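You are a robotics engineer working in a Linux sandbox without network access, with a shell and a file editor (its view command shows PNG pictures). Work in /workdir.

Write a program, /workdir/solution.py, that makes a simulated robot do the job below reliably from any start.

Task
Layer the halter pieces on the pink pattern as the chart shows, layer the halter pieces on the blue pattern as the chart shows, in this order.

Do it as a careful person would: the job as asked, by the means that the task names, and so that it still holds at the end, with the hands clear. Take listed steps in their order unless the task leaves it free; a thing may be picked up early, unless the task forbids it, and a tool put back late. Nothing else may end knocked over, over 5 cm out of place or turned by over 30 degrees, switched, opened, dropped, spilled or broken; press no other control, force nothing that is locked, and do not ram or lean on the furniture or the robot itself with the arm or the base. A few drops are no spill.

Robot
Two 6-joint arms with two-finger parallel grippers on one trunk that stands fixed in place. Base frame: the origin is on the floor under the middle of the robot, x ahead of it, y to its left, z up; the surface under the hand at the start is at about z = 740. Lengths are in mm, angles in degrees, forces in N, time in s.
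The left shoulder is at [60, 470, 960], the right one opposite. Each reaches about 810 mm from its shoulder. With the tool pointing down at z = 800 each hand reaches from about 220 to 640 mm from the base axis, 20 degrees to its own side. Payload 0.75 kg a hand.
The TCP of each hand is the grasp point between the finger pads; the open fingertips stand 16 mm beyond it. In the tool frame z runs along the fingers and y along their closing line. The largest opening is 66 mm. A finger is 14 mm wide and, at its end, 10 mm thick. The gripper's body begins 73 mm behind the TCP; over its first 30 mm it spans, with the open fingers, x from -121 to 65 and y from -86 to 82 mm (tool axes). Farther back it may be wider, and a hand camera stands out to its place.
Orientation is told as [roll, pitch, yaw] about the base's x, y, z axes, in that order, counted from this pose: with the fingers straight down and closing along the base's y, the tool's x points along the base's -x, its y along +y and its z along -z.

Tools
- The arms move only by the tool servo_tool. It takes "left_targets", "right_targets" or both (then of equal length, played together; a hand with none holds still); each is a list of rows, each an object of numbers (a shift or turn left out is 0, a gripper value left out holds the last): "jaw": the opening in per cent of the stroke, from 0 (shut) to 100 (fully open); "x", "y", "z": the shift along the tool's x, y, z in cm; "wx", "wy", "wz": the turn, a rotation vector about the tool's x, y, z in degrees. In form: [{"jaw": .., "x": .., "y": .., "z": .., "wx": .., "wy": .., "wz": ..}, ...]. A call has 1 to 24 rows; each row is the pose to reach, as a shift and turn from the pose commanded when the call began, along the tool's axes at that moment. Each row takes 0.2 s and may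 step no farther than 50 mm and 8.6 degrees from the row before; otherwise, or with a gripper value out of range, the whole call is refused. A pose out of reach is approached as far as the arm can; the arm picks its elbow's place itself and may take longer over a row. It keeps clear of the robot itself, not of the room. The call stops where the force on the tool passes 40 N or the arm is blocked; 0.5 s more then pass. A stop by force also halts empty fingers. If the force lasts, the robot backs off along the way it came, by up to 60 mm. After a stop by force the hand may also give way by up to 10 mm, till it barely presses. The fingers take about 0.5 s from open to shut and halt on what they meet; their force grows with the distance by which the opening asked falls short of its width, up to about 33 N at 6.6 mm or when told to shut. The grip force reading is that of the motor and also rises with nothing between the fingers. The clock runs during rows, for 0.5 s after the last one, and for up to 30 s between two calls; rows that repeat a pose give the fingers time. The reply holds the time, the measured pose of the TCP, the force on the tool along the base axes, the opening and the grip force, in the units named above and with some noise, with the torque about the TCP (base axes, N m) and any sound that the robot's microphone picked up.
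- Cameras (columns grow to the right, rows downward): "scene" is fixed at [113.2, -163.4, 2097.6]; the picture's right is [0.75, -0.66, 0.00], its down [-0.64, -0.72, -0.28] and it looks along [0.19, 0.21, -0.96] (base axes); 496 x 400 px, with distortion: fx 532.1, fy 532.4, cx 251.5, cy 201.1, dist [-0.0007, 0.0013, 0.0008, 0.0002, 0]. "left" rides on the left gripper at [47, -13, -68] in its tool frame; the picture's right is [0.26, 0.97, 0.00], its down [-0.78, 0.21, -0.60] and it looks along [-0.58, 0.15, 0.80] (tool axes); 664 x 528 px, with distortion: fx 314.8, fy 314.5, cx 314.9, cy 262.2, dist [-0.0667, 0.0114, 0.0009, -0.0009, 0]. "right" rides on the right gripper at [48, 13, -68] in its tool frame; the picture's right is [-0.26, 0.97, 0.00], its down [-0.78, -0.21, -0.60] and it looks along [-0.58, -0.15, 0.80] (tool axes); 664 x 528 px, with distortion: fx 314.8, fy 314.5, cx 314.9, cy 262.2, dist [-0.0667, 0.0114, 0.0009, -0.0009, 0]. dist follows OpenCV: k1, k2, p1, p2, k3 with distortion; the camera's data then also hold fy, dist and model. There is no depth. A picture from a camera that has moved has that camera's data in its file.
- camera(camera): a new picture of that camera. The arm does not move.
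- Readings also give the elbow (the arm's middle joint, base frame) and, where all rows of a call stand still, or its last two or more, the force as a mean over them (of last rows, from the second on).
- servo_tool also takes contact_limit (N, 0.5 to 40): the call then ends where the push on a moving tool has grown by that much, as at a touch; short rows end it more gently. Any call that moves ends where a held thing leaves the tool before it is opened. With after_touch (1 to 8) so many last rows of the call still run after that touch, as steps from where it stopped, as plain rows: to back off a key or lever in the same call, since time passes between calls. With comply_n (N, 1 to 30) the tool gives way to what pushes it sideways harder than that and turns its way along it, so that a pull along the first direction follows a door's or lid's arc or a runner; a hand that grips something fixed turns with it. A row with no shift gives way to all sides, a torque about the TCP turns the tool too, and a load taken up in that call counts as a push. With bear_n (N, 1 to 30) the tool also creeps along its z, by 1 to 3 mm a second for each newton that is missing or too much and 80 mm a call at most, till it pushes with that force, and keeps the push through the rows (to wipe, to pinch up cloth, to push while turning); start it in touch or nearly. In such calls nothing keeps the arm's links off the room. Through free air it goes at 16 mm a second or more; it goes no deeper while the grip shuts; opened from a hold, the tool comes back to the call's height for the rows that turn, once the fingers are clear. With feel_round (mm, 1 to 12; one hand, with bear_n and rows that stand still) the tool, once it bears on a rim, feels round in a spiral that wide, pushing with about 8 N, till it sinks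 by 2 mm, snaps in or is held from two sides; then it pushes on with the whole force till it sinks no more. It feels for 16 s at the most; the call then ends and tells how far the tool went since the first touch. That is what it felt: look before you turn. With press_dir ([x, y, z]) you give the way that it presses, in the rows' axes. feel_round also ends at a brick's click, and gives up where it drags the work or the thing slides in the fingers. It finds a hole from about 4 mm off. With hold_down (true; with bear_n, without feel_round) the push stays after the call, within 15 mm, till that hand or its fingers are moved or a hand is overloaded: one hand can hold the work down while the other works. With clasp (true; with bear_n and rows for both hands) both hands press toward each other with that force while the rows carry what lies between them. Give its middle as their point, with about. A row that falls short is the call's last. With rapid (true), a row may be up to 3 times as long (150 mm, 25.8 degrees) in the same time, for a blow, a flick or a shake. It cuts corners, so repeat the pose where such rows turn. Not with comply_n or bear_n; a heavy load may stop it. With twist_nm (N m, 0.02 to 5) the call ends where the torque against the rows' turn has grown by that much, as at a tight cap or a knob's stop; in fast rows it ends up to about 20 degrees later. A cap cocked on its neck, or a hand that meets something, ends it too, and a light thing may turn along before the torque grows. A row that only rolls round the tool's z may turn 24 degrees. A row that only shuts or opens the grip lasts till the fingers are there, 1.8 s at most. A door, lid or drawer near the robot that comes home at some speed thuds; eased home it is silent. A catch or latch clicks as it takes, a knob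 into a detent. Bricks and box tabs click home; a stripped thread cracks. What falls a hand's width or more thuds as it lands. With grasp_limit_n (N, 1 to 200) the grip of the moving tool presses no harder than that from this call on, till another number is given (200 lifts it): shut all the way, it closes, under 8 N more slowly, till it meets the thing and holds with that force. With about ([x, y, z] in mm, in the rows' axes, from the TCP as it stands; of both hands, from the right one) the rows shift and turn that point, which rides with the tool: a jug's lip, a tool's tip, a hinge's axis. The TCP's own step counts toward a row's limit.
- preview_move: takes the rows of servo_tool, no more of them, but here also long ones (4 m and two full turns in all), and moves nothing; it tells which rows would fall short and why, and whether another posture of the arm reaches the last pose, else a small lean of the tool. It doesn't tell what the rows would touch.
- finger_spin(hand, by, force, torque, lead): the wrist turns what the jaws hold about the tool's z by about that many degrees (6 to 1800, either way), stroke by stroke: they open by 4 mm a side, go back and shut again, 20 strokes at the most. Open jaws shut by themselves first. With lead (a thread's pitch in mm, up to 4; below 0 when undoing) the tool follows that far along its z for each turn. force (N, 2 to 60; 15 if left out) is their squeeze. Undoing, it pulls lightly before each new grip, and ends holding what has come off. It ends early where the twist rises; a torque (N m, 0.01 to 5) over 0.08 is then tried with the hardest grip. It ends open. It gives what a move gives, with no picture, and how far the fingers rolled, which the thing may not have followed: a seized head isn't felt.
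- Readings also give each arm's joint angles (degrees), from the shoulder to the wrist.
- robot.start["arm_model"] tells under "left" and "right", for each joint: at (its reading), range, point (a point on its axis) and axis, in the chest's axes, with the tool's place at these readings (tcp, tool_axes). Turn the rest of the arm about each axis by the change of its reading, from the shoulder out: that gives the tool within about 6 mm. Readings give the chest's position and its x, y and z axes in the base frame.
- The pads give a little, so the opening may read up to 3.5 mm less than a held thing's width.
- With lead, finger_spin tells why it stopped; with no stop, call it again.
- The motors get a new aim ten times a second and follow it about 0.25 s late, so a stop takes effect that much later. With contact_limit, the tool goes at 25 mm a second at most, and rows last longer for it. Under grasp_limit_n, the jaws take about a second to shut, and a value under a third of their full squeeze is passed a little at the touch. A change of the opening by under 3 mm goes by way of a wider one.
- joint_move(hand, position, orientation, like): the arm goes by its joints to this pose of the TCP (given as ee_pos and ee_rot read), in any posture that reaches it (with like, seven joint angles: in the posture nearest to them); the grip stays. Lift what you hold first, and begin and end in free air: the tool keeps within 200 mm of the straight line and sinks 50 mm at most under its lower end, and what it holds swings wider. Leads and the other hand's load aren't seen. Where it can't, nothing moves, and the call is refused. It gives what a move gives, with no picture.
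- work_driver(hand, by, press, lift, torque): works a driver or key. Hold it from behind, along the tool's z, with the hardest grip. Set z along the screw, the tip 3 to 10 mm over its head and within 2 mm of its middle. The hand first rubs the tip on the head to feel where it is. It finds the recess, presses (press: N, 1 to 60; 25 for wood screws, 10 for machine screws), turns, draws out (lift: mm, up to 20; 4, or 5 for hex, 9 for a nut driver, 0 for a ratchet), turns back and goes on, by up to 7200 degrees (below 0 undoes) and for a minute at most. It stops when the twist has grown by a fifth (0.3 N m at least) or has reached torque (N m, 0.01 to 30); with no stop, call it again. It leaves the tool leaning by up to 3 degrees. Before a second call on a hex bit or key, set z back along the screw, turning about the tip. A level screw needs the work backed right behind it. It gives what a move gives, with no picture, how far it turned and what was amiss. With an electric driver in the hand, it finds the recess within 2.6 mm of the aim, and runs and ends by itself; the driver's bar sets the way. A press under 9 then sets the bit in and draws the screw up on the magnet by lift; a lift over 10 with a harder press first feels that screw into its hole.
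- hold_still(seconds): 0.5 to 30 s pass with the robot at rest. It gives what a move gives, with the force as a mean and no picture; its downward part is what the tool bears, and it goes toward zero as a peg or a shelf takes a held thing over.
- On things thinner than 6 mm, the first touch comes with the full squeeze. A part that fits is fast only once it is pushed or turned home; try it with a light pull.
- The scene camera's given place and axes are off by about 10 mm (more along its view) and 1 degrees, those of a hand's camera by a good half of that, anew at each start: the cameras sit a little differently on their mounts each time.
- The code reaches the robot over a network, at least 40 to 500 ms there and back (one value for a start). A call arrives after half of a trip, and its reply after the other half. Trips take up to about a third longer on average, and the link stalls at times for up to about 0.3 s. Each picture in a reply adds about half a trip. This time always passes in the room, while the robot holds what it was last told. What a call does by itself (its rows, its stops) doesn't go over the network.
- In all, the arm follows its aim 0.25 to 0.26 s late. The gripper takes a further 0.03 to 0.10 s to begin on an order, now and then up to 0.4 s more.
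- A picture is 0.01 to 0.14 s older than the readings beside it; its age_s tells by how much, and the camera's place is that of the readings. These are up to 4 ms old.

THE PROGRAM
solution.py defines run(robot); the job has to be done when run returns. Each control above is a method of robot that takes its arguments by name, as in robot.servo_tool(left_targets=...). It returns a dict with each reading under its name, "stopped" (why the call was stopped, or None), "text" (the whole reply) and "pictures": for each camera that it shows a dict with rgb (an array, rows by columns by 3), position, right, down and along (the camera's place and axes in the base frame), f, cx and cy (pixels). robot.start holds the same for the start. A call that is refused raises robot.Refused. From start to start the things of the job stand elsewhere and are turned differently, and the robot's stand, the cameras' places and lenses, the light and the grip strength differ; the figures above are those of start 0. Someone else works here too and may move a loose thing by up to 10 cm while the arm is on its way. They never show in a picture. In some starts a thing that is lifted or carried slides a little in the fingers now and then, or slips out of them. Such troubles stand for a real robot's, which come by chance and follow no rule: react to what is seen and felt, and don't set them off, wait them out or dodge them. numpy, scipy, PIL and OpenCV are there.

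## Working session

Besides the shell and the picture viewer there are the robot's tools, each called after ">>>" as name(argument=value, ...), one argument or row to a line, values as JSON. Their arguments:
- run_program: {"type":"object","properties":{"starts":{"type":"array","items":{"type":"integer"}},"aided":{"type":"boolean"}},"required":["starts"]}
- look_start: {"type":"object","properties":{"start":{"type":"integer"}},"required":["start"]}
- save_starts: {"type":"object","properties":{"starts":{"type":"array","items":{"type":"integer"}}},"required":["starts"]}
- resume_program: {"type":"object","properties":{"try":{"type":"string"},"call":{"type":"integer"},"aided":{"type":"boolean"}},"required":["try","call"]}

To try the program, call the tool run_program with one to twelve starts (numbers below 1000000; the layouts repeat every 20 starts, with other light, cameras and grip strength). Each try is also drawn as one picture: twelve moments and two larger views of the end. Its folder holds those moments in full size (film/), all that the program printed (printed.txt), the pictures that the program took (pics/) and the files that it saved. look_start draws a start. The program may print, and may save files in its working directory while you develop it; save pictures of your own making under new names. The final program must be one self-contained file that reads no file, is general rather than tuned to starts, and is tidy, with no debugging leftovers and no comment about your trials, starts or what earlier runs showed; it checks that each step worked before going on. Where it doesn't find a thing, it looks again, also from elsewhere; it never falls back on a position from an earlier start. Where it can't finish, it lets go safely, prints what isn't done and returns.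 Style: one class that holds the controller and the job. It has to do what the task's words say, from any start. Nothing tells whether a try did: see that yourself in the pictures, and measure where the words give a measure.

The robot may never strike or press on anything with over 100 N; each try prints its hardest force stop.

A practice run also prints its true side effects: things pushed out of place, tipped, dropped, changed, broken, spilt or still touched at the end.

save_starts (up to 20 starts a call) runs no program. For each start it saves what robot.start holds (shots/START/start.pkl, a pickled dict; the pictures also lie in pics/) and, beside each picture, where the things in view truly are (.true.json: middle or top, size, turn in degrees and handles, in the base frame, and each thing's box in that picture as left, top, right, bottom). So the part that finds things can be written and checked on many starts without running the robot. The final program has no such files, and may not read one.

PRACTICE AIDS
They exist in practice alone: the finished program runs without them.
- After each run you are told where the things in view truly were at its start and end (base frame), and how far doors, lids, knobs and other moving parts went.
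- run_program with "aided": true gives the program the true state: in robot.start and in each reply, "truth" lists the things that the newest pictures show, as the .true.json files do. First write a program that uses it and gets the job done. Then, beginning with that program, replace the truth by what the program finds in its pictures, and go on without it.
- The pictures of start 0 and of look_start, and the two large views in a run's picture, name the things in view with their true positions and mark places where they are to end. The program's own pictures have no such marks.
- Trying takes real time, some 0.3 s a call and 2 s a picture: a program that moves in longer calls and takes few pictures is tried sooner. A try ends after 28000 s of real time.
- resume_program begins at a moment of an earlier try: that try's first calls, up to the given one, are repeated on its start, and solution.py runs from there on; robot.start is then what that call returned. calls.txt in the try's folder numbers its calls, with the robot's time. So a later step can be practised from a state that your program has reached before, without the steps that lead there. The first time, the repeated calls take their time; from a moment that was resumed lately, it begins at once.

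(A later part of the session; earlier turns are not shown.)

```bash
cd /workdir && ls && ls dev && wc -l dev/p1.py dev/p2.py dev/p3.py dev/dbg.py && cat dev/mk.sh && cat dev/p1.py
```

```text
dev
pics
runs
shots
solution.py
start0
tmp
core.py
crop.py
dbg.py
e1.py
e10.py
e11.py
e12.py
e13.py
e14.py
e15.py
e16.py
e17.py
e18.py
e19.py
e2.py
e20.py
e21.py
e22.py
e23.py
e24.py
e25.py
e3.py
e4.py
e5.py
e6.py
e7.py
e8.py
e9.py
fake.py
final.py
kin0.py
lib0.py
mk.sh
mont.py
p1.py
p2.py
p3.py
p3_old.py
show.sh
sim
tab.py
vis0.py
wlib.py
xlib.py
ylib.py
  571 dev/p1.py
  218 dev/p2.py
  425 dev/p3.py
   85 dev/dbg.py
 1299 total
cd /workdir; cat dev/p1.py dev/p2.py dev/p3.py > dev/final.py
if [ "$1" = final ]; then cp dev/final.py solution.py; else cat dev/final.py dev/dbg.py $1 > solution.py; fi
"""Layers the halter pieces on the pink pattern and then on the blue one.

Lengths are in mm and angles in radians. A hand's pose is the middle between its fingertips with the tool's
axes. Places are told in the frame of the cutting mat's grid, which lies close to the robot's base frame.
"""
import itertools
from types import SimpleNamespace

import cv2
import numpy as np
from scipy import ndimage
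from scipy.spatial.transform import Rotation

HANDS = ("left", "right")
PATTERNS = ("pink", "blue")
LAYERS = ("gold", "mesh", "lining", "cup")
JOINTS = [0, 1, 3, 4, 5, 6]
UP = np.array([0.0, 0.0, 1.0])
DOWNWARD = np.diag([-1.0, 1.0, -1.0])
STROKE = 66.0
TIP = np.array([3.8, 0.0, 16.0])
WRIST, REACH = 216.0, 583.0  # from the fingertips to the wrist, and from there to the shoulder at most
WRIST_TURN = np.radians(168)
STANCES = np.radians(sorted(itertools.product((0, 8, -8, 16, -16), range(24, -40, -6)),
                            key=lambda stance: 1.3 * abs(stance[0]) + abs(stance[1])))
FRICTION = np.radians([[-0.15, -1.4, -0.4, -0.17, -0.35, -0.25], [0.15, 0.95, 0.4, 0.17, 0.35, 0.25]])

# Silhouette of a fingertip, from the middle of its end: pairs of points along three edges.
FINGER_EDGES = np.array([[[3.5, 0, 0], [-3.5, 0, 0]], [[-5.4, 0.1, -1.2], [-15.4, 2.8, -30]],
                         [[11.2, 14.4, -30], [5.2, 2.4, -1.2]]])

MAT_Z = 749.0
CARRY_Z = 935.0
STAND_X, STAND_Z = 160.0, 818.0  # the front edge and the top of the robot's own stand
GRID = np.array([19.95, 19.96])

# Half of a cloth piece's outline, from the apex round to the middle of the base.
HALF_OUTLINE = np.array([[75, 0], [71.6, 5], [66.4, 10], [53.4, 20], [38.3, 30], [21.1, 40], [2.2, 50],
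                         [-19.3, 60], [-31.7, 65], [-46.3, 70], [-54.6, 72], [-63, 73], [-64.8, 70],
                         [-67.1, 65], [-68.7, 60], [-70.8, 50], [-72.3, 40], [-74.1, 20], [-74.8, 0]])
OUTLINE = np.vstack([HALF_OUTLINE, HALF_OUTLINE[-2:0:-1] * [1, -1]])
APEX = np.array([75.0, 0.0])
CENTROID = np.array([-17.0, 0.0])
AXLE = np.array([-45.0, 0.0])  # the point of a dragged piece that doesn't slide sideways
CLOTH_THICKNESS = 1.4

# Poses within a piece that put the apex, the left corner or the right corner (index -1) in the apex's place.
CORNERS = np.array([[0.0, 0.0, 0.0], [-23.0, 9.5, 2.133], [-23.0, -9.5, -2.133]])
PATTERN_Z = MAT_Z + 4

# For turning a piece over: the hand's height and its lead over the piece's middle while dragging, and its last pitch.
TOW_HEIGHT, TOW_LEAD, FLIP_PITCH = 60.0, 38.0, np.radians(20)
FLIP_GAIN, HOME_HEIGHT, FAIR_TOW = 19.0, 30.0, 150.0
FINGER_ROOM = APEX + [[x, y] for x in (-12, -2) for y in (-34, -24, 24, 34)]

# Logarithms of colours against the mat's: red less green, blue less green, green; and the speckle.
TONES = {"mat": (0.0, 0.0, 0.0, 0.02), "glitter": (0.39, -0.15, 0.3, 0.03), "plain": (0.41, -0.43, -0.04, 0.005),
         "mesh": (0.31, 0.09, 0.58, 0.003), "lining": (0.48, -0.04, 0.21, 0.004), "cup": (0.32, 0.12, -0.58, 0.01),
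         "pink": (0.68, 0.26, 0.16, 0.004), "blue": (0.02, 0.35, 0.29, 0.004)}
TONE_SPREAD = np.array([0.06, 0.06, 0.3, 0.012])
FACES = {"gold": ("glitter", "plain"), "mesh": ("mesh",), "lining": ("lining",), "cup": ("cup",),
         "pink": ("pink",), "blue": ("blue",)}
SIZES = {"gold": 1.0, "mesh": 1.0, "lining": 1.0, "cup": 0.722, "pink": 1.067, "blue": 1.067}

# The plan is a picture of the work area from above.
PLAN_CORNER, PLAN_CELL, PLAN_SHAPE = np.array([130.0, -700.0]), 2.0, (300, 700)


def rotation(vector):
    return Rotation.from_rotvec(vector).as_matrix()


def rotvec(matrix):
    return Rotation.from_matrix(matrix).as_rotvec()


def unit(v):
    return v / np.linalg.norm(v, axis=-1, keepdims=True)


def wrap(value, period=2 * np.pi):
    return (value + period / 2) % period - period / 2


def turned(points, angle):
    c, s = np.cos(angle), np.sin(angle)
    return np.asarray(points) @ np.array([[c, s], [-s, c]])


def placed(points, pose):
    return turned(points, pose[2]) + pose[:2]


def within(points, pose):
    return turned(np.asarray(points) - pose[:2], -pose[2])


def joined(pose, part):
    return np.r_[placed(part[:2], pose), pose[2] + part[2]]


def inverse(pose):
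    return np.r_[-turned(pose[:2], -pose[2]), -pose[2]]


def along(points, poses):
    """Points of a piece in each of its poses."""
    cos, sin, (x, y) = np.cos(poses[:, 2:]), np.sin(poses[:, 2:]), points.T
    return np.stack([cos * x - sin * y, sin * x + cos * y], -1) + poses[:, None, :2]


def trailing(axles, headings):
    """The poses of a piece from the places of its axle."""
    return np.column_stack([axles - AXLE[0] * np.column_stack([np.cos(headings), np.sin(headings)]), headings])


def slack(height):
    """How far a corner comes back toward the piece when it is lifted."""
    return np.interp(height, [10, 25, 50, 60, 80, 100], [0, 5, 21, 30, 48, 67])


def raised(points, z):
    points = np.asarray(points, float)
    return np.concatenate([points, np.broadcast_to(z, points.shape[:-1])[..., None]], -1)


def tool_axes(yaw, tilt=0.0):
    """Fingers down, turned about the vertical, then tilted about their closing line."""
    return rotation(UP * yaw) @ rotation([0, tilt, 0]) @ DOWNWARD


def camera_axes(picture):
    u, _, v = np.linalg.svd(np.column_stack([picture["right"], picture["down"], picture["along"]]))
    return u @ v


def project(picture, place, axes, points):
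    """Pixels of points; those outside the lens's field fall far off the picture."""
    local = (points - place) @ axes
    depth = np.maximum(local[..., 2], 1e-3)
    x, y = local[..., 0] / depth, local[..., 1] / depth
    k1, k2, p1, p2, k3 = picture.get("dist", np.zeros(5))
    r2 = np.minimum(x * x + y * y, 4.0)
    radial = 1 + r2 * (k1 + r2 * (k2 + r2 * k3))
    u = picture["f"] * (x * radial + 2 * p1 * x * y + p2 * (r2 + 2 * x * x)) + picture["cx"]
    v = picture.get("fy", picture["f"]) * (y * radial + p1 * (r2 + 2 * y * y) + 2 * p2 * x * y) + picture["cy"]
    return np.where((r2 < 4.0)[..., None], np.stack([u, v], -1), -1e3)


def rays(picture, pixels):
    lens = np.array([[picture["f"], 0, picture["cx"]], [0, picture.get("fy", picture["f"]), picture["cy"]], [0, 0, 1]])
    flat = cv2.undistortPointsIter(np.asarray(pixels, float).reshape(-1, 1, 2), lens,
                                   np.asarray(picture.get("dist", np.zeros(5)), float), None, None, (3, 20, 1e-9))
    return raised(flat.reshape(-1, 2), 1.0)


def sample(image, pixels):
    flat = pixels.reshape(pixels.shape[0], -1, 2).astype(np.float32)
    values = cv2.remap(image, flat[..., 0], flat[..., 1], cv2.INTER_LINEAR)
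    return values.reshape(pixels.shape[:-1] + image.shape[2:])


def rim(outline, count):
    """Evenly spaced points on a closed outline, with their outward normals."""
    closed = np.vstack([outline, outline[:1]])
    run = np.r_[0, np.cumsum(np.linalg.norm(np.diff(closed, axis=0), axis=1))]
    at = (np.arange(count) + 0.5) * run[-1] / count
    side = np.searchsorted(run, at) - 1
    along = unit(closed[side + 1] - closed[side])
    return closed[side] + along * (at - run[side])[:, None], np.column_stack([along[:, 1], -along[:, 0]])


TIPS = along(APEX[None], CORNERS)[:, 0]
BODY = np.vstack([rim(OUTLINE, 30)[0], rim((OUTLINE + CENTROID) / 2, 15)[0]])


class GiveUp(Exception):
    """A step cannot be done."""


class Dropped(GiveUp):
    """What was held has left the fingers."""


class HalterJob:
    def __init__(self, robot):
        self.robot = robot
        self.state = robot.start
        self.arms = {hand: self.describe_arm(hand) for hand in HANDS}
        self.grid_origin = None
        self.cells = PLAN_CORNER + PLAN_CELL * np.stack(np.indices(PLAN_SHAPE), -1)
        self.plan = np.full(PLAN_SHAPE, -1)
        self.plan_worth = np.zeros(PLAN_SHAPE)
        self.stacks = {}

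    # ---------------------------------------------------------------- kinematics

    def describe_arm(self, hand):
        model, chest = self.state["arm_model"][hand], np.array(self.state["chest position"])
        picture = self.state["pictures"][hand]
        tcp, axes = self.read_pose(hand)
        u, _, v = np.linalg.svd(np.array(model["tool_axes"]).T)
        arm = SimpleNamespace(
            name=hand, home=np.radians(model["at"])[JOINTS], limits=np.radians(model["range"])[JOINTS],
            points=np.array(model["point"])[JOINTS] + chest, pivots=unit(np.array(model["axis"])[JOINTS]),
            tcp=np.array(model["tcp"]) + chest, axes=u @ v, side=1.0 if hand == "left" else -1.0,
            mount=axes.T @ (picture["position"] - tcp), mount_axes=axes.T @ camera_axes(picture),
            errors=np.zeros(24), expected=np.zeros(24), sightings=[], tip=TIP.copy(),
            band=FRICTION.copy(), slide=np.full(6, 0.5),
            command=(tcp, axes), jaw=STROKE, turn=np.zeros(3), mat=np.array([86.0, 114.0, 100.0]), load=None)
        arm.q = arm.aim = arm.home
        return arm

    def read_pose(self, hand):
        turn = Rotation.from_euler("xyz", self.state[hand + "_ee_rot"], degrees=True).as_matrix()
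        return np.array(self.state[hand + "_ee_pos"], float), turn @ DOWNWARD

    @staticmethod
    def chain(arm, q):
        """The TCP, the tool's axes, and the joints' axes and places, as the robot itself reckons them."""
        axes, shift, pivots, points = np.eye(3), np.zeros(3), np.empty((6, 3)), np.empty((6, 3))
        for i, turn in enumerate(rotation(arm.pivots * (q - arm.home)[:, None])):
            pivots[i], points[i] = axes @ arm.pivots[i], axes @ arm.points[i] + shift
            axes = axes @ turn
            shift = points[i] - axes @ arm.points[i]
        return axes @ arm.tcp + shift, axes @ arm.axes, pivots, points

    def true_chain(self, arm, q):
        """The same with the arm's errors: joint offsets, sag, and the turn and shift of its foot."""
        tcp, _, pivots, points = self.chain(arm, q)
        load = np.cross(pivots, tcp - points)[:, 2] / 400
        tcp, axes, pivots, points = self.chain(arm, q + arm.errors[:6] + arm.errors[6:12] * load)
        turn, foot = rotation(arm.errors[12:15]), arm.points[1]
        shift = foot + arm.errors[15:18] - turn @ foot
        return turn @ tcp + shift, turn @ axes, pivots @ turn.T, points @ turn.T + shift, load

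    def tip_pose(self, arm, q=None):
        tcp, axes = self.true_chain(arm, arm.q if q is None else q)[:2]
        return tcp + axes @ (arm.tip + arm.errors[21:] - arm.expected[21:]), axes

    def camera_pose(self, arm, q):
        tcp, axes = self.true_chain(arm, q)[:2]
        return tcp + axes @ (arm.mount + arm.errors[21:]), axes @ rotation(arm.errors[18:21]) @ arm.mount_axes

    def solve(self, arm, place, axes, seed, as_read=False):
        """Joint readings for a pose of the fingertips, or of the TCP as read; and how far they miss it."""
        q = seed.copy()
        for _ in range(40):
            at, now, pivots, points = (self.chain if as_read else self.true_chain)(arm, q)[:4]
            if not as_read:
                at = at + now @ (arm.tip + arm.errors[21:] - arm.expected[21:])
            miss = np.r_[place - at, 200 * rotvec(axes @ now.T)]
            if np.linalg.norm(miss) < 0.02:
                break
            jacobian = np.vstack([np.cross(pivots, at - points).T, 200 * pivots.T])
            step = np.linalg.solve(jacobian.T @ jacobian + 9 * np.eye(6), jacobian.T @ miss)
            q = np.clip(q + step / max(1, np.abs(step).max() / 0.4), *arm.limits.T)
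        return q, np.linalg.norm(miss)

    # ---------------------------------------------------------------- motion

    def note(self, reply):
        self.state = reply
        for arm in self.arms.values():
            seed = np.radians(reply[arm.name + "_joint angles"])[JOINTS]
            arm.q = self.solve(arm, *self.read_pose(arm.name), seed, as_read=True)[0]

    @staticmethod
    def row(command, place, turn, jaw):
        tcp, axes = command
        values = np.r_[axes.T @ (place - tcp) / 10, np.degrees(rotvec(axes.T @ turn)), 100 * jaw / STROKE]
        return dict(zip(("x", "y", "z", "wx", "wy", "wz", "jaw"), values.tolist()))

    def send(self, arm, poses, **options):
        """Plays (TCP, axes, opening) rows as the robot reckons them; returns why it stopped, if it did."""
        rows, (tcp, axes) = [], arm.command
        for place, turn, jaw in poses:
            spin = rotvec(axes.T @ turn)
            parts = int(max(np.linalg.norm(place - tcp) / 48, np.linalg.norm(spin) / np.radians(8.3))) + 1
            rows += [(tcp + (place - tcp) * k / parts, axes @ rotation(spin * k / parts), jaw)
                     for k in range(1, parts + 1)]
            tcp, axes = place, turn
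        for first in range(0, len(rows), 24):
            part = rows[first:first + 24]
            targets = [self.row(arm.command, *pose) for pose in part]
            self.note(self.robot.servo_tool(**{arm.name + "_targets": targets}, **options))
            arm.command, arm.jaw = part[-1][:2], part[-1][2]
            stopped = self.state["stopped"] or ("out of reach" in self.state["text"] and "the pose is out of reach")
            if stopped:
                self.start_afresh(arm)
                return stopped
        return None

    def start_afresh(self, arm):
        """After a stop the robot takes the measured pose for the commanded one."""
        arm.command, arm.aim, arm.slide = self.read_pose(arm.name), arm.q, np.full(6, 0.5)

    def led(self, arm):
        """The pose to command: each joint's aim is led by its friction, toward the way it last moved."""
        return self.chain(arm, arm.aim + arm.band[0] + arm.slide * (arm.band[1] - arm.band[0]))[:2]

    @staticmethod
    def learn_friction(arm):
        short = arm.aim - arm.q
        share = np.where(arm.slide == 1, [[0.4], [1]], np.where(arm.slide == 0, [[1], [0.4]], 0.4))
        band = np.clip(arm.band + share * short, -0.07, 0.07)
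        width = np.clip(band[1] - band[0], 0.4 * np.ptp(FRICTION, axis=0), 3 * np.ptp(FRICTION, axis=0))
        held = band[0] + arm.slide * (band[1] - band[0])
        arm.band = np.array([held - arm.slide * width, held + (1 - arm.slide) * width])

    def follow(self, arm, poses, jaw=None, rest=1, touching=False, **options):
        """Runs the fingertips through poses, a row each."""
        jaws = np.broadcast_to(arm.jaw if jaw is None else jaw, len(poses))
        rows = []
        for (place, axes), opening in zip(poses, jaws):
            q, miss = self.solve(arm, place, axes, arm.aim)
            if miss > 3:
                raise GiveUp(f"the {arm.name} hand cannot reach {np.round(place)}")
            arm.slide = np.clip(arm.slide + 3 * (q - arm.aim) / (arm.band[1] - arm.band[0]), 0, 1)
            arm.aim = q
            rows.append((*self.led(arm), opening))
        stopped = self.send(arm, rows + rows[-1:] * rest, **options)
        if rest and not touching and not stopped:
            self.learn_friction(arm)
        return stopped

    @staticmethod
    def line(start, end, step=35.0, turn=0.12):
        spin = rotvec(start[1].T @ end[1])
        count = int(max(np.linalg.norm(end[0] - start[0]) / step, np.linalg.norm(spin) / turn)) + 1
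        return [(start[0] + (end[0] - start[0]) * k / count, start[1] @ rotation(spin * k / count))
                for k in range(1, count + 1)]

    def aimed(self, arm):
        return self.tip_pose(arm, arm.aim)

    def move(self, arm, place, axes=None, step=35.0, **options):
        start = self.aimed(arm)
        end = np.asarray(place, float), start[1] if axes is None else axes
        return self.follow(arm, self.line(start, end, step), **options)

    def measure_friction(self, arm):
        """Moves all joints a little one way and back, and notes how far each falls short."""
        for side in (1, 0):
            arm.aim, arm.slide = arm.aim + np.radians(side - 0.5), np.full(6, float(side))
            if self.send(arm, [(*self.led(arm), arm.jaw)] * 2):
                return
            arm.band[side] += arm.aim - arm.q

    def nudge(self, arm, way):
        """A short step of the aim, with the joints' friction overcome at once. Returns where the fingertips get to."""
        place, axes = self.aimed(arm)
        step = self.solve(arm, place + way, axes, arm.aim)[0] - arm.aim
        arm.slide = np.where(np.abs(step) > 0.05 * np.abs(step).max(), step > 0, arm.slide).astype(float)
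        arm.aim = arm.aim + step
        stopped = self.send(arm, [(*self.led(arm), arm.jaw)])
        if stopped:
            raise GiveUp(f"the {arm.name} hand was stopped: {stopped[:90]}")
        return self.tip_pose(arm)[0]

    def settle(self, arm, near=0.8, tries=4):
        """Urges on each joint that friction holds short of its aim."""
        for _ in range(tries):
            if np.linalg.norm(self.tip_pose(arm)[0] - self.aimed(arm)[0]) < near:
                break
            short = arm.aim - arm.q
            arm.slide = np.where(np.abs(short) > np.radians(0.07), short > 0, arm.slide).astype(float)
            self.send(arm, [(*self.led(arm), arm.jaw)] * 2)
            self.learn_friction(arm)

    @staticmethod
    def stretch(arm, place, axes):
        return np.linalg.norm(place - WRIST * axes[:, 2] - arm.points[1])

    @staticmethod
    def outward(arm, point):
        """The distance and the bearing of a point from an arm's shoulder, seen from above."""
        x, y = np.asarray(point)[:2] - arm.points[1, :2]
        return np.hypot(x, y), np.arctan2(y, x)

    def leaned(self, arm, place, yaw=0.0, pitch=0.0, roll=0.0):
        """The tool's axes, leaned toward the shoulder as far as the reach demands."""
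        axes = rotation([roll, 0, 0]) @ tool_axes(yaw, pitch)
        hinge = np.cross(UP, unit((arm.points[1] - place) * [1, 1, 0]))
        for angle in np.radians(np.arange(55)):
            if self.stretch(arm, place, rotation(hinge * angle) @ axes) < REACH:
                return rotation(hinge * angle) @ axes
        raise GiveUp(f"the {arm.name} hand cannot reach {np.round(place)}")

    def travel(self, arm, *stops, step=30.0, **options):
        """Goes through stops of (x, y, z, yaw, pitch, roll); angles left out are 0."""
        way = np.r_[self.aimed(arm)[0], arm.turn][None]
        for stop in stops:
            stop = np.r_[stop, np.zeros(6 - len(stop))]
            count = int(max(np.linalg.norm((stop - way[-1])[:3]) / step, np.abs(stop - way[-1])[3:].max() / 0.12)) + 1
            way = np.vstack([way, np.linspace(way[-1], stop, count + 1)[1:]])
        for _ in range(2):
            stopped = self.follow(arm, [(row[:3], self.leaned(arm, row[:3], *row[3:])) for row in way[1:]], **options)
            reached = np.linalg.norm(way[:-1, :3] - self.tip_pose(arm)[0], axis=1).argmin() if stopped else -1
            arm.turn, way = way[reached, 3:], way[reached:]
            if arm.load and self.state[arm.name + "_opening"] < 0.6:
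                raise Dropped(f"the {arm.load} piece slipped from the fingers")
            if not stopped:
                return
        raise GiveUp(f"the {arm.name} hand was stopped: {stopped[:90]}")

    def cross(self, arm, stop, **options):
        """Rises first, and goes to a stop over everything on the table."""
        place = self.aimed(arm)[0]
        rise = [np.r_[max(place[0], STAND_X + 60), place[1], 860, arm.turn]] if place[2] < 850 else []
        self.travel(arm, *rise, stop, **options)

    def park(self, arm):
        if np.linalg.norm(self.aimed(arm)[0] - [330, 420 * arm.side, 960]) > 5:
            self.cross(arm, [330, 420 * arm.side, 960], step=45, rest=0)

    def other(self, arm):
        return self.arms[HANDS[arm.side > 0]]

    def grip(self, arm, opening, **options):
        self.note(self.robot.servo_tool(**{arm.name + "_targets": [{"jaw": 100 * opening / STROKE}]}, **options))
        arm.jaw = opening
        if self.state["stopped"]:
            self.start_afresh(arm)

    # ---------------------------------------------------------------- calibration

    def look(self, arm):
        """A picture from a hand at rest, with the camera's true pose; the mat's grid refines the arm's errors."""
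        picture = self.robot.camera(camera=arm.name)["pictures"][arm.name]
        axes = camera_axes(picture) @ arm.mount_axes.T
        q = self.solve(arm, picture["position"] - axes @ arm.mount, axes, arm.q, as_read=True)[0]
        arm.q = q
        return self.register(arm, picture, q)

    def register(self, arm, picture, q):
        place, axes = self.camera_pose(arm, q)
        found = self.fit_grid(picture, place, axes, sure=len(arm.sightings) >= 3)
        if found is not None:
            axes, height, node = found
            if self.grid_origin is None:
                self.grid_origin = place[:2] + node
            place = np.r_[place[:2] + wrap(self.grid_origin - place[:2] - node, GRID), MAT_Z + height]
            arm.sightings.append((q, place, axes))
            self.calibrate(arm)
        return self.view_of(arm, picture, place, axes)

    def calibrate(self, arm):
        spread = np.r_[np.radians([0.6, 0.5, 0.5, 3, 3, 3]), np.radians([0.4] * 6), np.radians([0.3] * 3), [6, 6, 3],
                       np.radians([0.4] * 3), [1.5] * 3]
        scale = np.r_[[1 / 0.3] * 3, [1 / np.radians(0.06)] * 3]
        for _ in range(3):
            normal, pull = np.diag(spread ** -2.0), (arm.expected - arm.errors) / spread ** 2
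            for q, place, axes in arm.sightings[:6] + arm.sightings[6:][-24:]:
                _, tool, pivots, points, load = self.true_chain(arm, q)
                at, now = self.camera_pose(arm, q)
                joints = np.vstack([np.cross(pivots, at - points).T, pivots.T])
                foot = np.vstack([np.cross(np.eye(3), at - points[1]).T, np.eye(3)])
                zero = np.zeros((3, 3))
                jacobian = np.hstack([joints, joints * load, foot, np.eye(6, 3), np.block([[zero, tool], [tool, zero]])])
                jacobian *= scale[:, None]
                miss = np.r_[place - at, rotvec(axes @ now.T)] * scale
                weight = 1 / np.sqrt(1 + miss @ miss / 50)
                normal += weight * jacobian.T @ jacobian
                pull += weight * jacobian.T @ miss
            arm.errors = arm.errors + np.linalg.solve(normal, pull)

    @staticmethod
    def mat_mask(rgb):
        red, green, blue = cv2.split(cv2.GaussianBlur(rgb.astype(np.float32), (0, 0), 1.5) + 4)
        return (green > 1.12 * red) & (green > 0.97 * blue) & (green > 35)

    def grid_lines(self, rgb):
        """Pixels on thin bright lines of the mat, with the lines' directions and strengths."""
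        mat = cv2.erode(self.mat_mask(rgb).astype(np.uint8), np.ones((7, 7), np.uint8)) > 0
        light = cv2.GaussianBlur(np.log(rgb.astype(np.float32).sum(2) + 30), (0, 0), 1.2)
        gx, gy = cv2.Sobel(light, -1, 1, 0) / 8, cv2.Sobel(light, -1, 0, 1) / 8
        xx, yy, xy = (cv2.Sobel(light, -1, *order) / 4 for order in ((2, 0), (0, 2), (1, 1)))
        a, b = (yy - xx) / 2, -xy
        strength = np.hypot(a, b) - (xx + yy) / 2
        across = np.arctan2(b, a) / 2
        offset = (gx * np.cos(across) + gy * np.sin(across)) / np.maximum(strength, 1e-6)
        ridge = mat & (xx + yy < 0) & (strength > 0.002)
        mean_a, mean_b, total = (cv2.GaussianBlur(v * strength * ridge, (0, 0), 2.5) for v in (a, b, np.hypot(a, b)))
        straight = np.hypot(mean_a, mean_b) / (total + 1e-12)
        v, u = np.nonzero(ridge & (np.abs(offset) < 0.6) & (straight > 0.7))
        best = np.argsort(-(strength * straight)[v, u])[:5000]
        v, u = v[best], u[best]
        pixels = np.column_stack([u + offset[v, u] * np.cos(across[v, u]), v + offset[v, u] * np.sin(across[v, u])])
        angle = np.arctan2(mean_b[v, u], mean_a[v, u]) / 2
        return pixels, np.column_stack([-np.sin(angle), np.cos(angle)]), strength[v, u]

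    def fit_grid(self, picture, place, axes, sure):
        """The camera's axes, its height and the way to a grid node under it, or None without a clear grid."""
        pixels, along, strength = self.grid_lines(picture["rgb"])
        if len(pixels) < 400:
            return None
        sight = unit(rays(picture, pixels))
        planes = unit(np.cross(sight, rays(picture, pixels + along)))
        near = (sight @ axes[2]) < -0.45
        if near.sum() < 400:
            return None
        sight, planes = sight[near], planes[near]
        trust = np.minimum(strength[near] / np.percentile(strength[near], 70), 1)
        each = np.arange(len(sight))

        # Each line's plane of sight holds one of the grid's two directions.
        askew = np.abs((planes @ axes.T)[:, :2]) / np.sqrt(np.maximum(1 - (sight @ axes.T)[:, :2] ** 2, 0.05))
        across = 1 - askew.argmin(1)
        trust = trust * (askew.min(1) < (0.15 if sure else 0.25))

        # Under the right turn and height the lines fall evenly spaced; their phase gives the node.
        span, few = np.radians([0] if sure else np.arange(-7.5, 8, 1.25)), np.nonzero(trust)[0][::1 if sure else 5]
        heights = place[2] - MAT_Z + np.arange(-6, 7) * (0.5 if sure else 2.0)
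        members, best = np.eye(2, dtype=np.float32)[across[few]] * trust[few, None].astype(np.float32), -1
        for turn in rotation(np.stack(np.meshgrid(span, span, span), -1).reshape(-1, 3)) @ axes:
            seen = sight[few] @ turn.T
            slope = seen[np.arange(len(few)), across[few]] / -seen[:, 2] / GRID[across[few]]
            phase = np.outer(2 * np.pi * heights, slope).astype(np.float32)
            sums = np.cos(phase) @ members + 1j * (np.sin(phase) @ members)
            score = np.abs(sums).sum(1)
            if score.max() > best:
                best, axes, height = score.max(), turn, heights[score.argmax()]
                node = np.angle(sums[score.argmax()]) / (2 * np.pi) * GRID

        for width in (4, 3, 2, 1.5, 1, 0.8, 0.8, 0.8):
            seen = sight @ axes.T
            hit = seen * (height / -seen[:, 2:])
            slant = np.eye(3)[across] + np.outer(hit[each, across] / height, UP)
            pixel = np.linalg.norm((slant @ axes)[:, :2], axis=1) * (hit @ axes[:, 2]) / picture["f"]
            miss = wrap(hit[each, across] - node[across], GRID[across]) / pixel
            jacobian = np.column_stack([np.cross(hit, slant), slant[:, 2], -np.eye(2)[across]]) / pixel[:, None]
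            weight = trust / (1 + (miss / width) ** 2) ** 2
            normal = jacobian.T * weight @ jacobian + 1e-3 * np.eye(6)
            step = -np.linalg.solve(normal, jacobian.T * weight @ miss)
            axes, height, node = rotation(step[:3]) @ axes, height + step[3], node + step[4:]
        doubt = np.sqrt(np.diag(np.linalg.inv(normal)))
        if trust[np.abs(miss) < 1].sum() < 0.6 * trust.sum() or doubt[3:].max() > 0.7:
            return None
        return axes, height, node

    def find_fingertips(self, arm, picture, opening):
        """Fits the fingertips' silhouettes, which tells how the camera sits on its mount; returns the fit's share."""
        steps = [np.linspace(0, 1, n)[:, None] for n in (6, 20, 20)]
        half = np.vstack([a + (b - a) * t for (a, b), t in zip(FINGER_EDGES, steps)]) + [0, opening / 2, 0]
        runs = np.vstack([np.tile(unit(b - a), (len(t), 1)) for (a, b), t in zip(FINGER_EDGES, steps)])
        points, runs = np.vstack([half, half * [1, -1, 1]]) + TIP, np.vstack([runs, runs * [-1, 1, -1]])

        def seen(shift, where=points):
            return project(picture, arm.mount + shift, arm.mount_axes, where)

        def normals_at(shift):
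            along = unit(seen(shift, points + runs) - seen(shift))
            return np.column_stack([-along[:, 1], along[:, 0]])

        light = cv2.GaussianBlur(picture["rgb"].max(2).astype(np.float32), (0, 0), 0.9)
        shifts = np.stack(np.meshgrid(*[np.arange(-20, 21, 1.33)] * 3), -1).reshape(-1, 1, 3)
        pixels, normals, level = seen(shifts), normals_at(np.zeros(3)), np.log(light + 15)
        contrast = sample(level, pixels + 3.5 * normals) - sample(level, pixels - 3.5 * normals)
        shift = shifts[np.argmax(np.clip(contrast, -0.4, 0.4).mean(1)), 0]
        for span in (5, 3, 2, 2):
            pixels, normals, t = seen(shift), normals_at(shift), np.arange(-span, span, 0.1)
            probe = pixels[:, None] + t[:, None] * normals[:, None]
            rise = sample(light, probe + 0.7 * normals[:, None]) - sample(light, probe - 0.7 * normals[:, None])
            miss = t[rise.argmax(1)]
            weight = np.clip(rise.max(1) / 10, 0, 1) / (1 + (2 * miss / span) ** 2) ** 2
            jacobian = np.column_stack([((seen(shift + d) - pixels) * normals).sum(1) for d in np.eye(3)])
            shift = shift + np.linalg.solve(jacobian.T * weight @ jacobian + np.eye(3), jacobian.T * weight @ miss)
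        arm.errors[21:] = arm.expected[21:] = shift
        return np.mean((np.abs(miss) < 1.2) & (rise.max(1) > 2))
```

```bash
cd /workdir && cat dev/p2.py
```

```text
    # ---------------------------------------------------------------- seeing

    def view_of(self, arm, picture, place, axes):
        """A picture with its camera's pose and its tones."""
        rgb, mat = picture["rgb"].astype(np.float32), self.mat_mask(picture["rgb"])
        if mat.sum() > 3000:
            arm.mat = np.median(rgb[mat], axis=0)
        red, green, blue = cv2.split(np.log((cv2.GaussianBlur(rgb, (0, 0), 0.7) + 5) / (arm.mat + 5)).astype(np.float32))
        ripple = np.abs(red + green - cv2.GaussianBlur(red + green, (0, 0), 4)) / 2
        speckle = cv2.medianBlur(np.minimum(ripple * 2000, 60).astype(np.uint8), 15).astype(np.float32) / 2000
        return SimpleNamespace(arm=arm, picture=picture, place=place, axes=axes,
                               tones=cv2.merge([red - green, blue - green, green, speckle]))

    @staticmethod
    def pixels_of(view, points):
        """Where points lie in a view, and whether they are in it and clear of the open fingers."""
        arm, pixels = view.arm, project(view.picture, view.place, view.axes, points)
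        clear = ((pixels > 2) & (pixels < np.array(view.tones.shape[1::-1]) - 3)).all(-1)
        sight = unit((points - view.place) @ view.axes @ arm.mount_axes.T)
        for side in ([1, 1, 1], [1, -1, 1]):
            edges = (FINGER_EDGES + [0, STROKE / 2, 0]) * side + TIP - arm.mount - arm.expected[21:]
            walls = unit(np.cross(edges[:, 0], edges[:, 1]))
            walls *= np.sign(walls @ edges.mean((0, 1)))[:, None]
            clear &= (sight @ walls.T).min(-1) < -0.025
        return pixels, clear

    def from_above(self, view):
        """The tone that a view shows in each cell of the plan, and how steeply it sees the cell."""
        points = raised(self.cells, MAT_Z + 2)
        pixels, clear = self.pixels_of(view, points)
        tones = sample(cv2.GaussianBlur(view.tones, (0, 0), 1.5), pixels)
        distance = np.linalg.norm((tones[..., None, :] - list(TONES.values())) / TONE_SPREAD, axis=-1)
        return distance.argmin(-1), clear * unit(view.place - points)[..., 2]

    def draw_plan(self, view, anew=True):
        """Enters a view where it is the steepest; anew, also wherever it is steep enough."""
        tones, worth = self.from_above(view)
        better = worth > np.clip(self.plan_worth, 0.45, 0.72 if anew else 1.0)
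        self.plan[better], self.plan_worth[better] = tones[better], worth[better]

    def shows(self, *tones):
        return np.isin(self.plan, [list(TONES).index(tone) for tone in tones])

    def things(self, kind):
        """The things of a kind in the plan, with their middles, their main faces and the bearing of a corner."""
        whole = cv2.contourArea(OUTLINE.astype(np.float32)) * (SIZES[kind] / PLAN_CELL) ** 2
        labels = ndimage.label(ndimage.binary_opening(self.shows(*FACES[kind]), iterations=2))[0]
        ground, found = self.shows("mat", "plain", *PATTERNS), []
        for label in np.nonzero(np.bincount(labels.ravel())[1:] > 0.25 * whole)[0] + 1:
            blob = ndimage.binary_fill_holes(labels == label)
            ring = ndimage.binary_dilation(blob, iterations=8) & ~ndimage.binary_dilation(blob, iterations=3)
            if blob.sum() < 1.7 * whole and ground[ring].mean() > 0.5:
                middle = self.cells[blob].mean(0)
                found.append(SimpleNamespace(
                    kind=kind, blob=blob, middle=middle, share=blob.sum() / whole,
                    bearing=np.angle((((self.cells[blob] - middle) @ [1, 1j]) ** 3).sum()) / 3,
                    face=max(FACES[kind], key=lambda face: self.shows(face)[blob].sum())))
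        return found

    def loose(self, kind):
        """The things of a kind that are not yet part of a stack, the most complete first."""
        taken = [stack.pose[:2] for stack in self.stacks.values() if kind in LAYERS[:stack.layers]]
        free = [thing for thing in self.things(kind) if all(np.linalg.norm(thing.middle - at) > 60 for at in taken)]
        return sorted(free, key=lambda thing: abs(np.log(thing.share)))

    def fit_outline(self, view, face, size, pose, height, spans=(8, 4, 2.5, 2, 2), part=(CENTROID, np.inf)):
        """Draws an outline onto the edges of a face's colour near it, using the part within a radius of a point.

        height gives the heights of points of the rim. Returns the pose, the share of the visible rim that fits,
        and the share of it that has the face's colour just inside.
        """
        points, normals = rim(OUTLINE * size, 150)
        used = np.linalg.norm(points - part[0], axis=1) < part[1]
        points, normals, pose = points[used], normals[used], np.array(pose, float)
        for span in spans:
            at, out, t = placed(points, pose), turned(normals, pose[2]), np.arange(-span - 2, span + 2.01, 0.25)
            probes = raised(at[:, None] + t[:, None] * out[:, None], np.reshape(height(at, out), (-1, 1)))
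            pixels, clear = self.pixels_of(view, probes)
            tones = (sample(view.tones, pixels)[..., :3] - TONES[face][:3]) / (1.6 * TONE_SPREAD[:3])
            likeness = np.exp(-0.5 * (tones ** 2).sum(-1))
            change = np.linalg.norm((tones[:, 12:-4] - tones[:, 4:-12]) * [1, 1, 2], axis=2)
            score = np.sqrt(change) * likeness[:, :-16] * np.clip(1.3 - likeness[:, 16:] / (likeness[:, :-16] + 0.01), 0, 1)
            near = score > 0.6 * score.max(1, keepdims=True)
            miss = t[8:-8][(change * near).argmax(1)]
            visible, strength = clear.all(1), np.clip(score.max(1) / 0.3, 0, 1)
            weight = visible * strength / (1 + (2 * miss / span) ** 2) ** 2
            lever = at - pose[:2]
            jacobian = np.column_stack([out, lever[:, 0] * out[:, 1] - lever[:, 1] * out[:, 0]])
            pose += np.linalg.solve(jacobian.T * weight @ jacobian + np.diag([0.1, 0.1, 300]), jacobian.T * weight @ miss)
        count = max(visible.sum(), len(points) / 2)
        return SimpleNamespace(pose=pose, fit=np.exp(-0.5 * (miss[visible & (strength > 0.5)] / 1.2) ** 2).sum() / count,
                               filled=(likeness[visible, 0] > 0.2).sum() / count)

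    @staticmethod
    def rim_height(view):
        """Where its side faces the camera, a pattern's colour ends at the mat."""
        return lambda at, out: np.where(((view.place[:2] - at) * out).sum(1) > 0, MAT_Z + 1, PATTERN_Z)

    def fit_thing(self, view, thing, heading, z=MAT_Z + CLOTH_THICKNESS):
        """Gives a thing its pose. Its three corners are much alike; the one toward heading is the likeliest apex."""
        size, height = SIZES[thing.kind], self.rim_height(view) if thing.kind in PATTERNS else lambda *_: z
        fits = [self.fit_outline(view, thing.face, size, np.r_[thing.middle - turned(CENTROID * size, angle), angle], height)
                for angle in thing.bearing + np.radians([0, 120, 240])]
        best = max(fits, key=lambda found: found.fit + 0.06 * np.cos(found.pose[2] - heading))
        thing.pose, thing.fit, thing.filled = np.r_[best.pose[:2], wrap(best.pose[2])], best.fit, best.filled
        return thing

    def fit_held(self, view, face, stack, guess, lift):
        """Fits a piece that lies on a stack but for its apex, which is held up by lift."""
        border, normals = rim(OUTLINE * SIZES[stack.colour], 60)

        def height(at, _):
            beyond = ((within(at, stack.pose)[:, None] - border) * normals).sum(2).max(1)
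            station = np.linalg.norm(at - placed(APEX, guess), axis=1)
            lying = np.interp(beyond, [5, 35], [self.top_of(stack), MAT_Z]) + CLOTH_THICKNESS
            return lying + lift * np.clip(1 - station / 70, 0, 1) ** 2

        return self.fit_outline(view, face, 1.0, guess, height, (12, 6, 3, 2, 2), (-APEX, 123 if lift < 15 else 107))

    def find_corners(self, view, face, pose, z):
        """Where the three corners of a piece near a pose lie, each by itself, and how well the worst of them fits."""
        span = np.arange(-125.0, 126)
        cells = placed(CENTROID, pose) + np.stack(np.meshgrid(span, span, indexing="ij"), -1)
        pixels, clear = self.pixels_of(view, raised(cells, z))
        colours = np.array(list(TONES.values()))[:, :3]
        distance = np.linalg.norm((sample(view.tones, pixels)[..., None, :3] - colours) / TONE_SPREAD[:3], axis=-1)
        labels = ndimage.label(ndimage.binary_opening(clear & (distance.argmin(-1) == list(TONES).index(face))))[0]
        cloth = cells[labels == np.bincount(labels[85:-85, 85:-85].ravel(), minlength=2)[1:].argmax() + 1]
        if len(cloth) < 3000:
            return None, 0.0
        corners, fits = [], []
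        for tip, corner in zip(TIPS, CORNERS):
            reach = within(cloth, joined(pose, corner))[:, 0]
            end = cloth[reach > reach.max() - 2].mean(0) + turned([2, 0], pose[2] + corner[2])
            found = self.fit_outline(view, face, 1.0, np.r_[end - turned(tip, pose[2]), pose[2]], lambda *_: z,
                                     (6, 4, 2.5, 2), (tip, 50))
            corners.append(placed(tip, found.pose) if found.fit > 0.5 else end)
            fits.append(found.fit)
        return np.array(corners), min(fits)

    @staticmethod
    def top_of(stack):
        return PATTERN_Z + CLOTH_THICKNESS * stack.layers

    def look_at(self, arm, point, yaw=0.0):
        """A view with the point just below the open fingertips, entered in the plan."""
        self.park(self.other(arm))
        sight = arm.mount - TIP + 250 * unit(TIP + [14, 0, 0] - arm.mount)
        yaw, pitch, place = self.wound(arm, point, yaw), np.radians(10), raised(point, 910)
        for _ in range(4):
            place = (place + raised(point, MAT_Z) - self.leaned(arm, place, yaw, pitch) @ sight) / 2
        self.cross(arm, np.r_[place, yaw, pitch], jaw=STROKE, rest=2)
        view = self.look(arm)
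        self.draw_plan(view)
        return view

    def wound(self, arm, point, yaw):
        """The same yaw, wound to where the wrist can reach it."""
        bearing = self.outward(arm, point)[1]
        return bearing + np.clip(wrap(yaw - bearing), -WRIST_TURN, WRIST_TURN)

    def nearest_arm(self, *points):
        return min(self.arms.values(), key=lambda arm: max(self.outward(arm, point)[0] for point in points))

    def locate(self, kind, near, heading=0.0, arm=None):
        """Looks closely at the thing of a kind that was last seen near a point, and follows it if it has moved."""
        for attempt in range(4):
            view = self.look_at(arm or self.nearest_arm(near), near, yaw=[0.0, 0.0, 0.6, -0.6][attempt])
            found = [thing for thing in self.loose(kind) if np.linalg.norm(thing.middle - near) < 140]
            if not found:
                continue
            thing = min(found, key=lambda thing: np.linalg.norm(thing.middle - near))
            centred, near = np.linalg.norm(thing.middle - near) < 25, thing.middle
            self.fit_thing(view, thing, heading)
            if centred and (thing.fit > 0.6 or attempt > 1):
                return thing
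        raise GiveUp(f"the {kind} piece is not where it was")

    # ---------------------------------------------------------------- getting ready

    def prepare(self, arm):
        """Finds the fingertips in the hand's picture, and the arm's errors from three views of the grid."""
        x, y, turn = 380.0, 210.0 * arm.side, -arm.side * np.radians(70)
        self.travel(arm, [x, y, 900], rest=2)
        picture = self.robot.camera(camera=arm.name)["pictures"][arm.name]
        self.find_fingertips(arm, picture, STROKE)
        self.register(arm, picture, arm.q)
        for stop in ([x, y, 835, turn], [x + 40, y - 70 * arm.side, 850, turn / 3.5, np.radians(-15)]):
            self.travel(arm, stop, rest=2)
            self.look(arm)

    def join_frames(self, view):
        """Both arms must count the grid's lines alike: shifts an arm's frame to where its view agrees with the plan."""
        tones, worth = self.from_above(view)
        both, arm = (worth > 0.65) & (self.plan_worth > 0.65), view.arm
        shifts = [GRID * [i, k] for i in (0, -1, 1) for k in (0, -1, 1)]
        shift = max(shifts, key=lambda way: (np.roll(tones, np.rint(way / PLAN_CELL).astype(int), (0, 1)) == self.plan)[both].sum())
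        arm.errors[15:17] += shift
        arm.expected[15:17] += shift
        arm.sightings = [(q, place + raised(shift, 0), axes) for q, place, axes in arm.sightings]
        view.place = view.place + raised(shift, 0)

    def survey(self, first=False):
        """Draws the plan afresh from views of both hands."""
        self.plan_worth[:] = 0
        for arm in self.arms.values():
            self.park(self.other(arm))
            if first:
                self.prepare(arm)
            for count, (x, y) in enumerate(((250, 30), (430, 130), (430, 330), (250, 430), (250, 230))):
                self.cross(arm, [x, y * arm.side, 930, 0, np.radians(8)], jaw=STROKE, rest=2)
                view = self.look(arm)
                if first and count == 0:
                    self.join_frames(view)
                self.draw_plan(view, anew=False)
            if len(arm.sightings) < 3:
                raise GiveUp(f"the {arm.name} hand's camera finds no grid on the mat")
```

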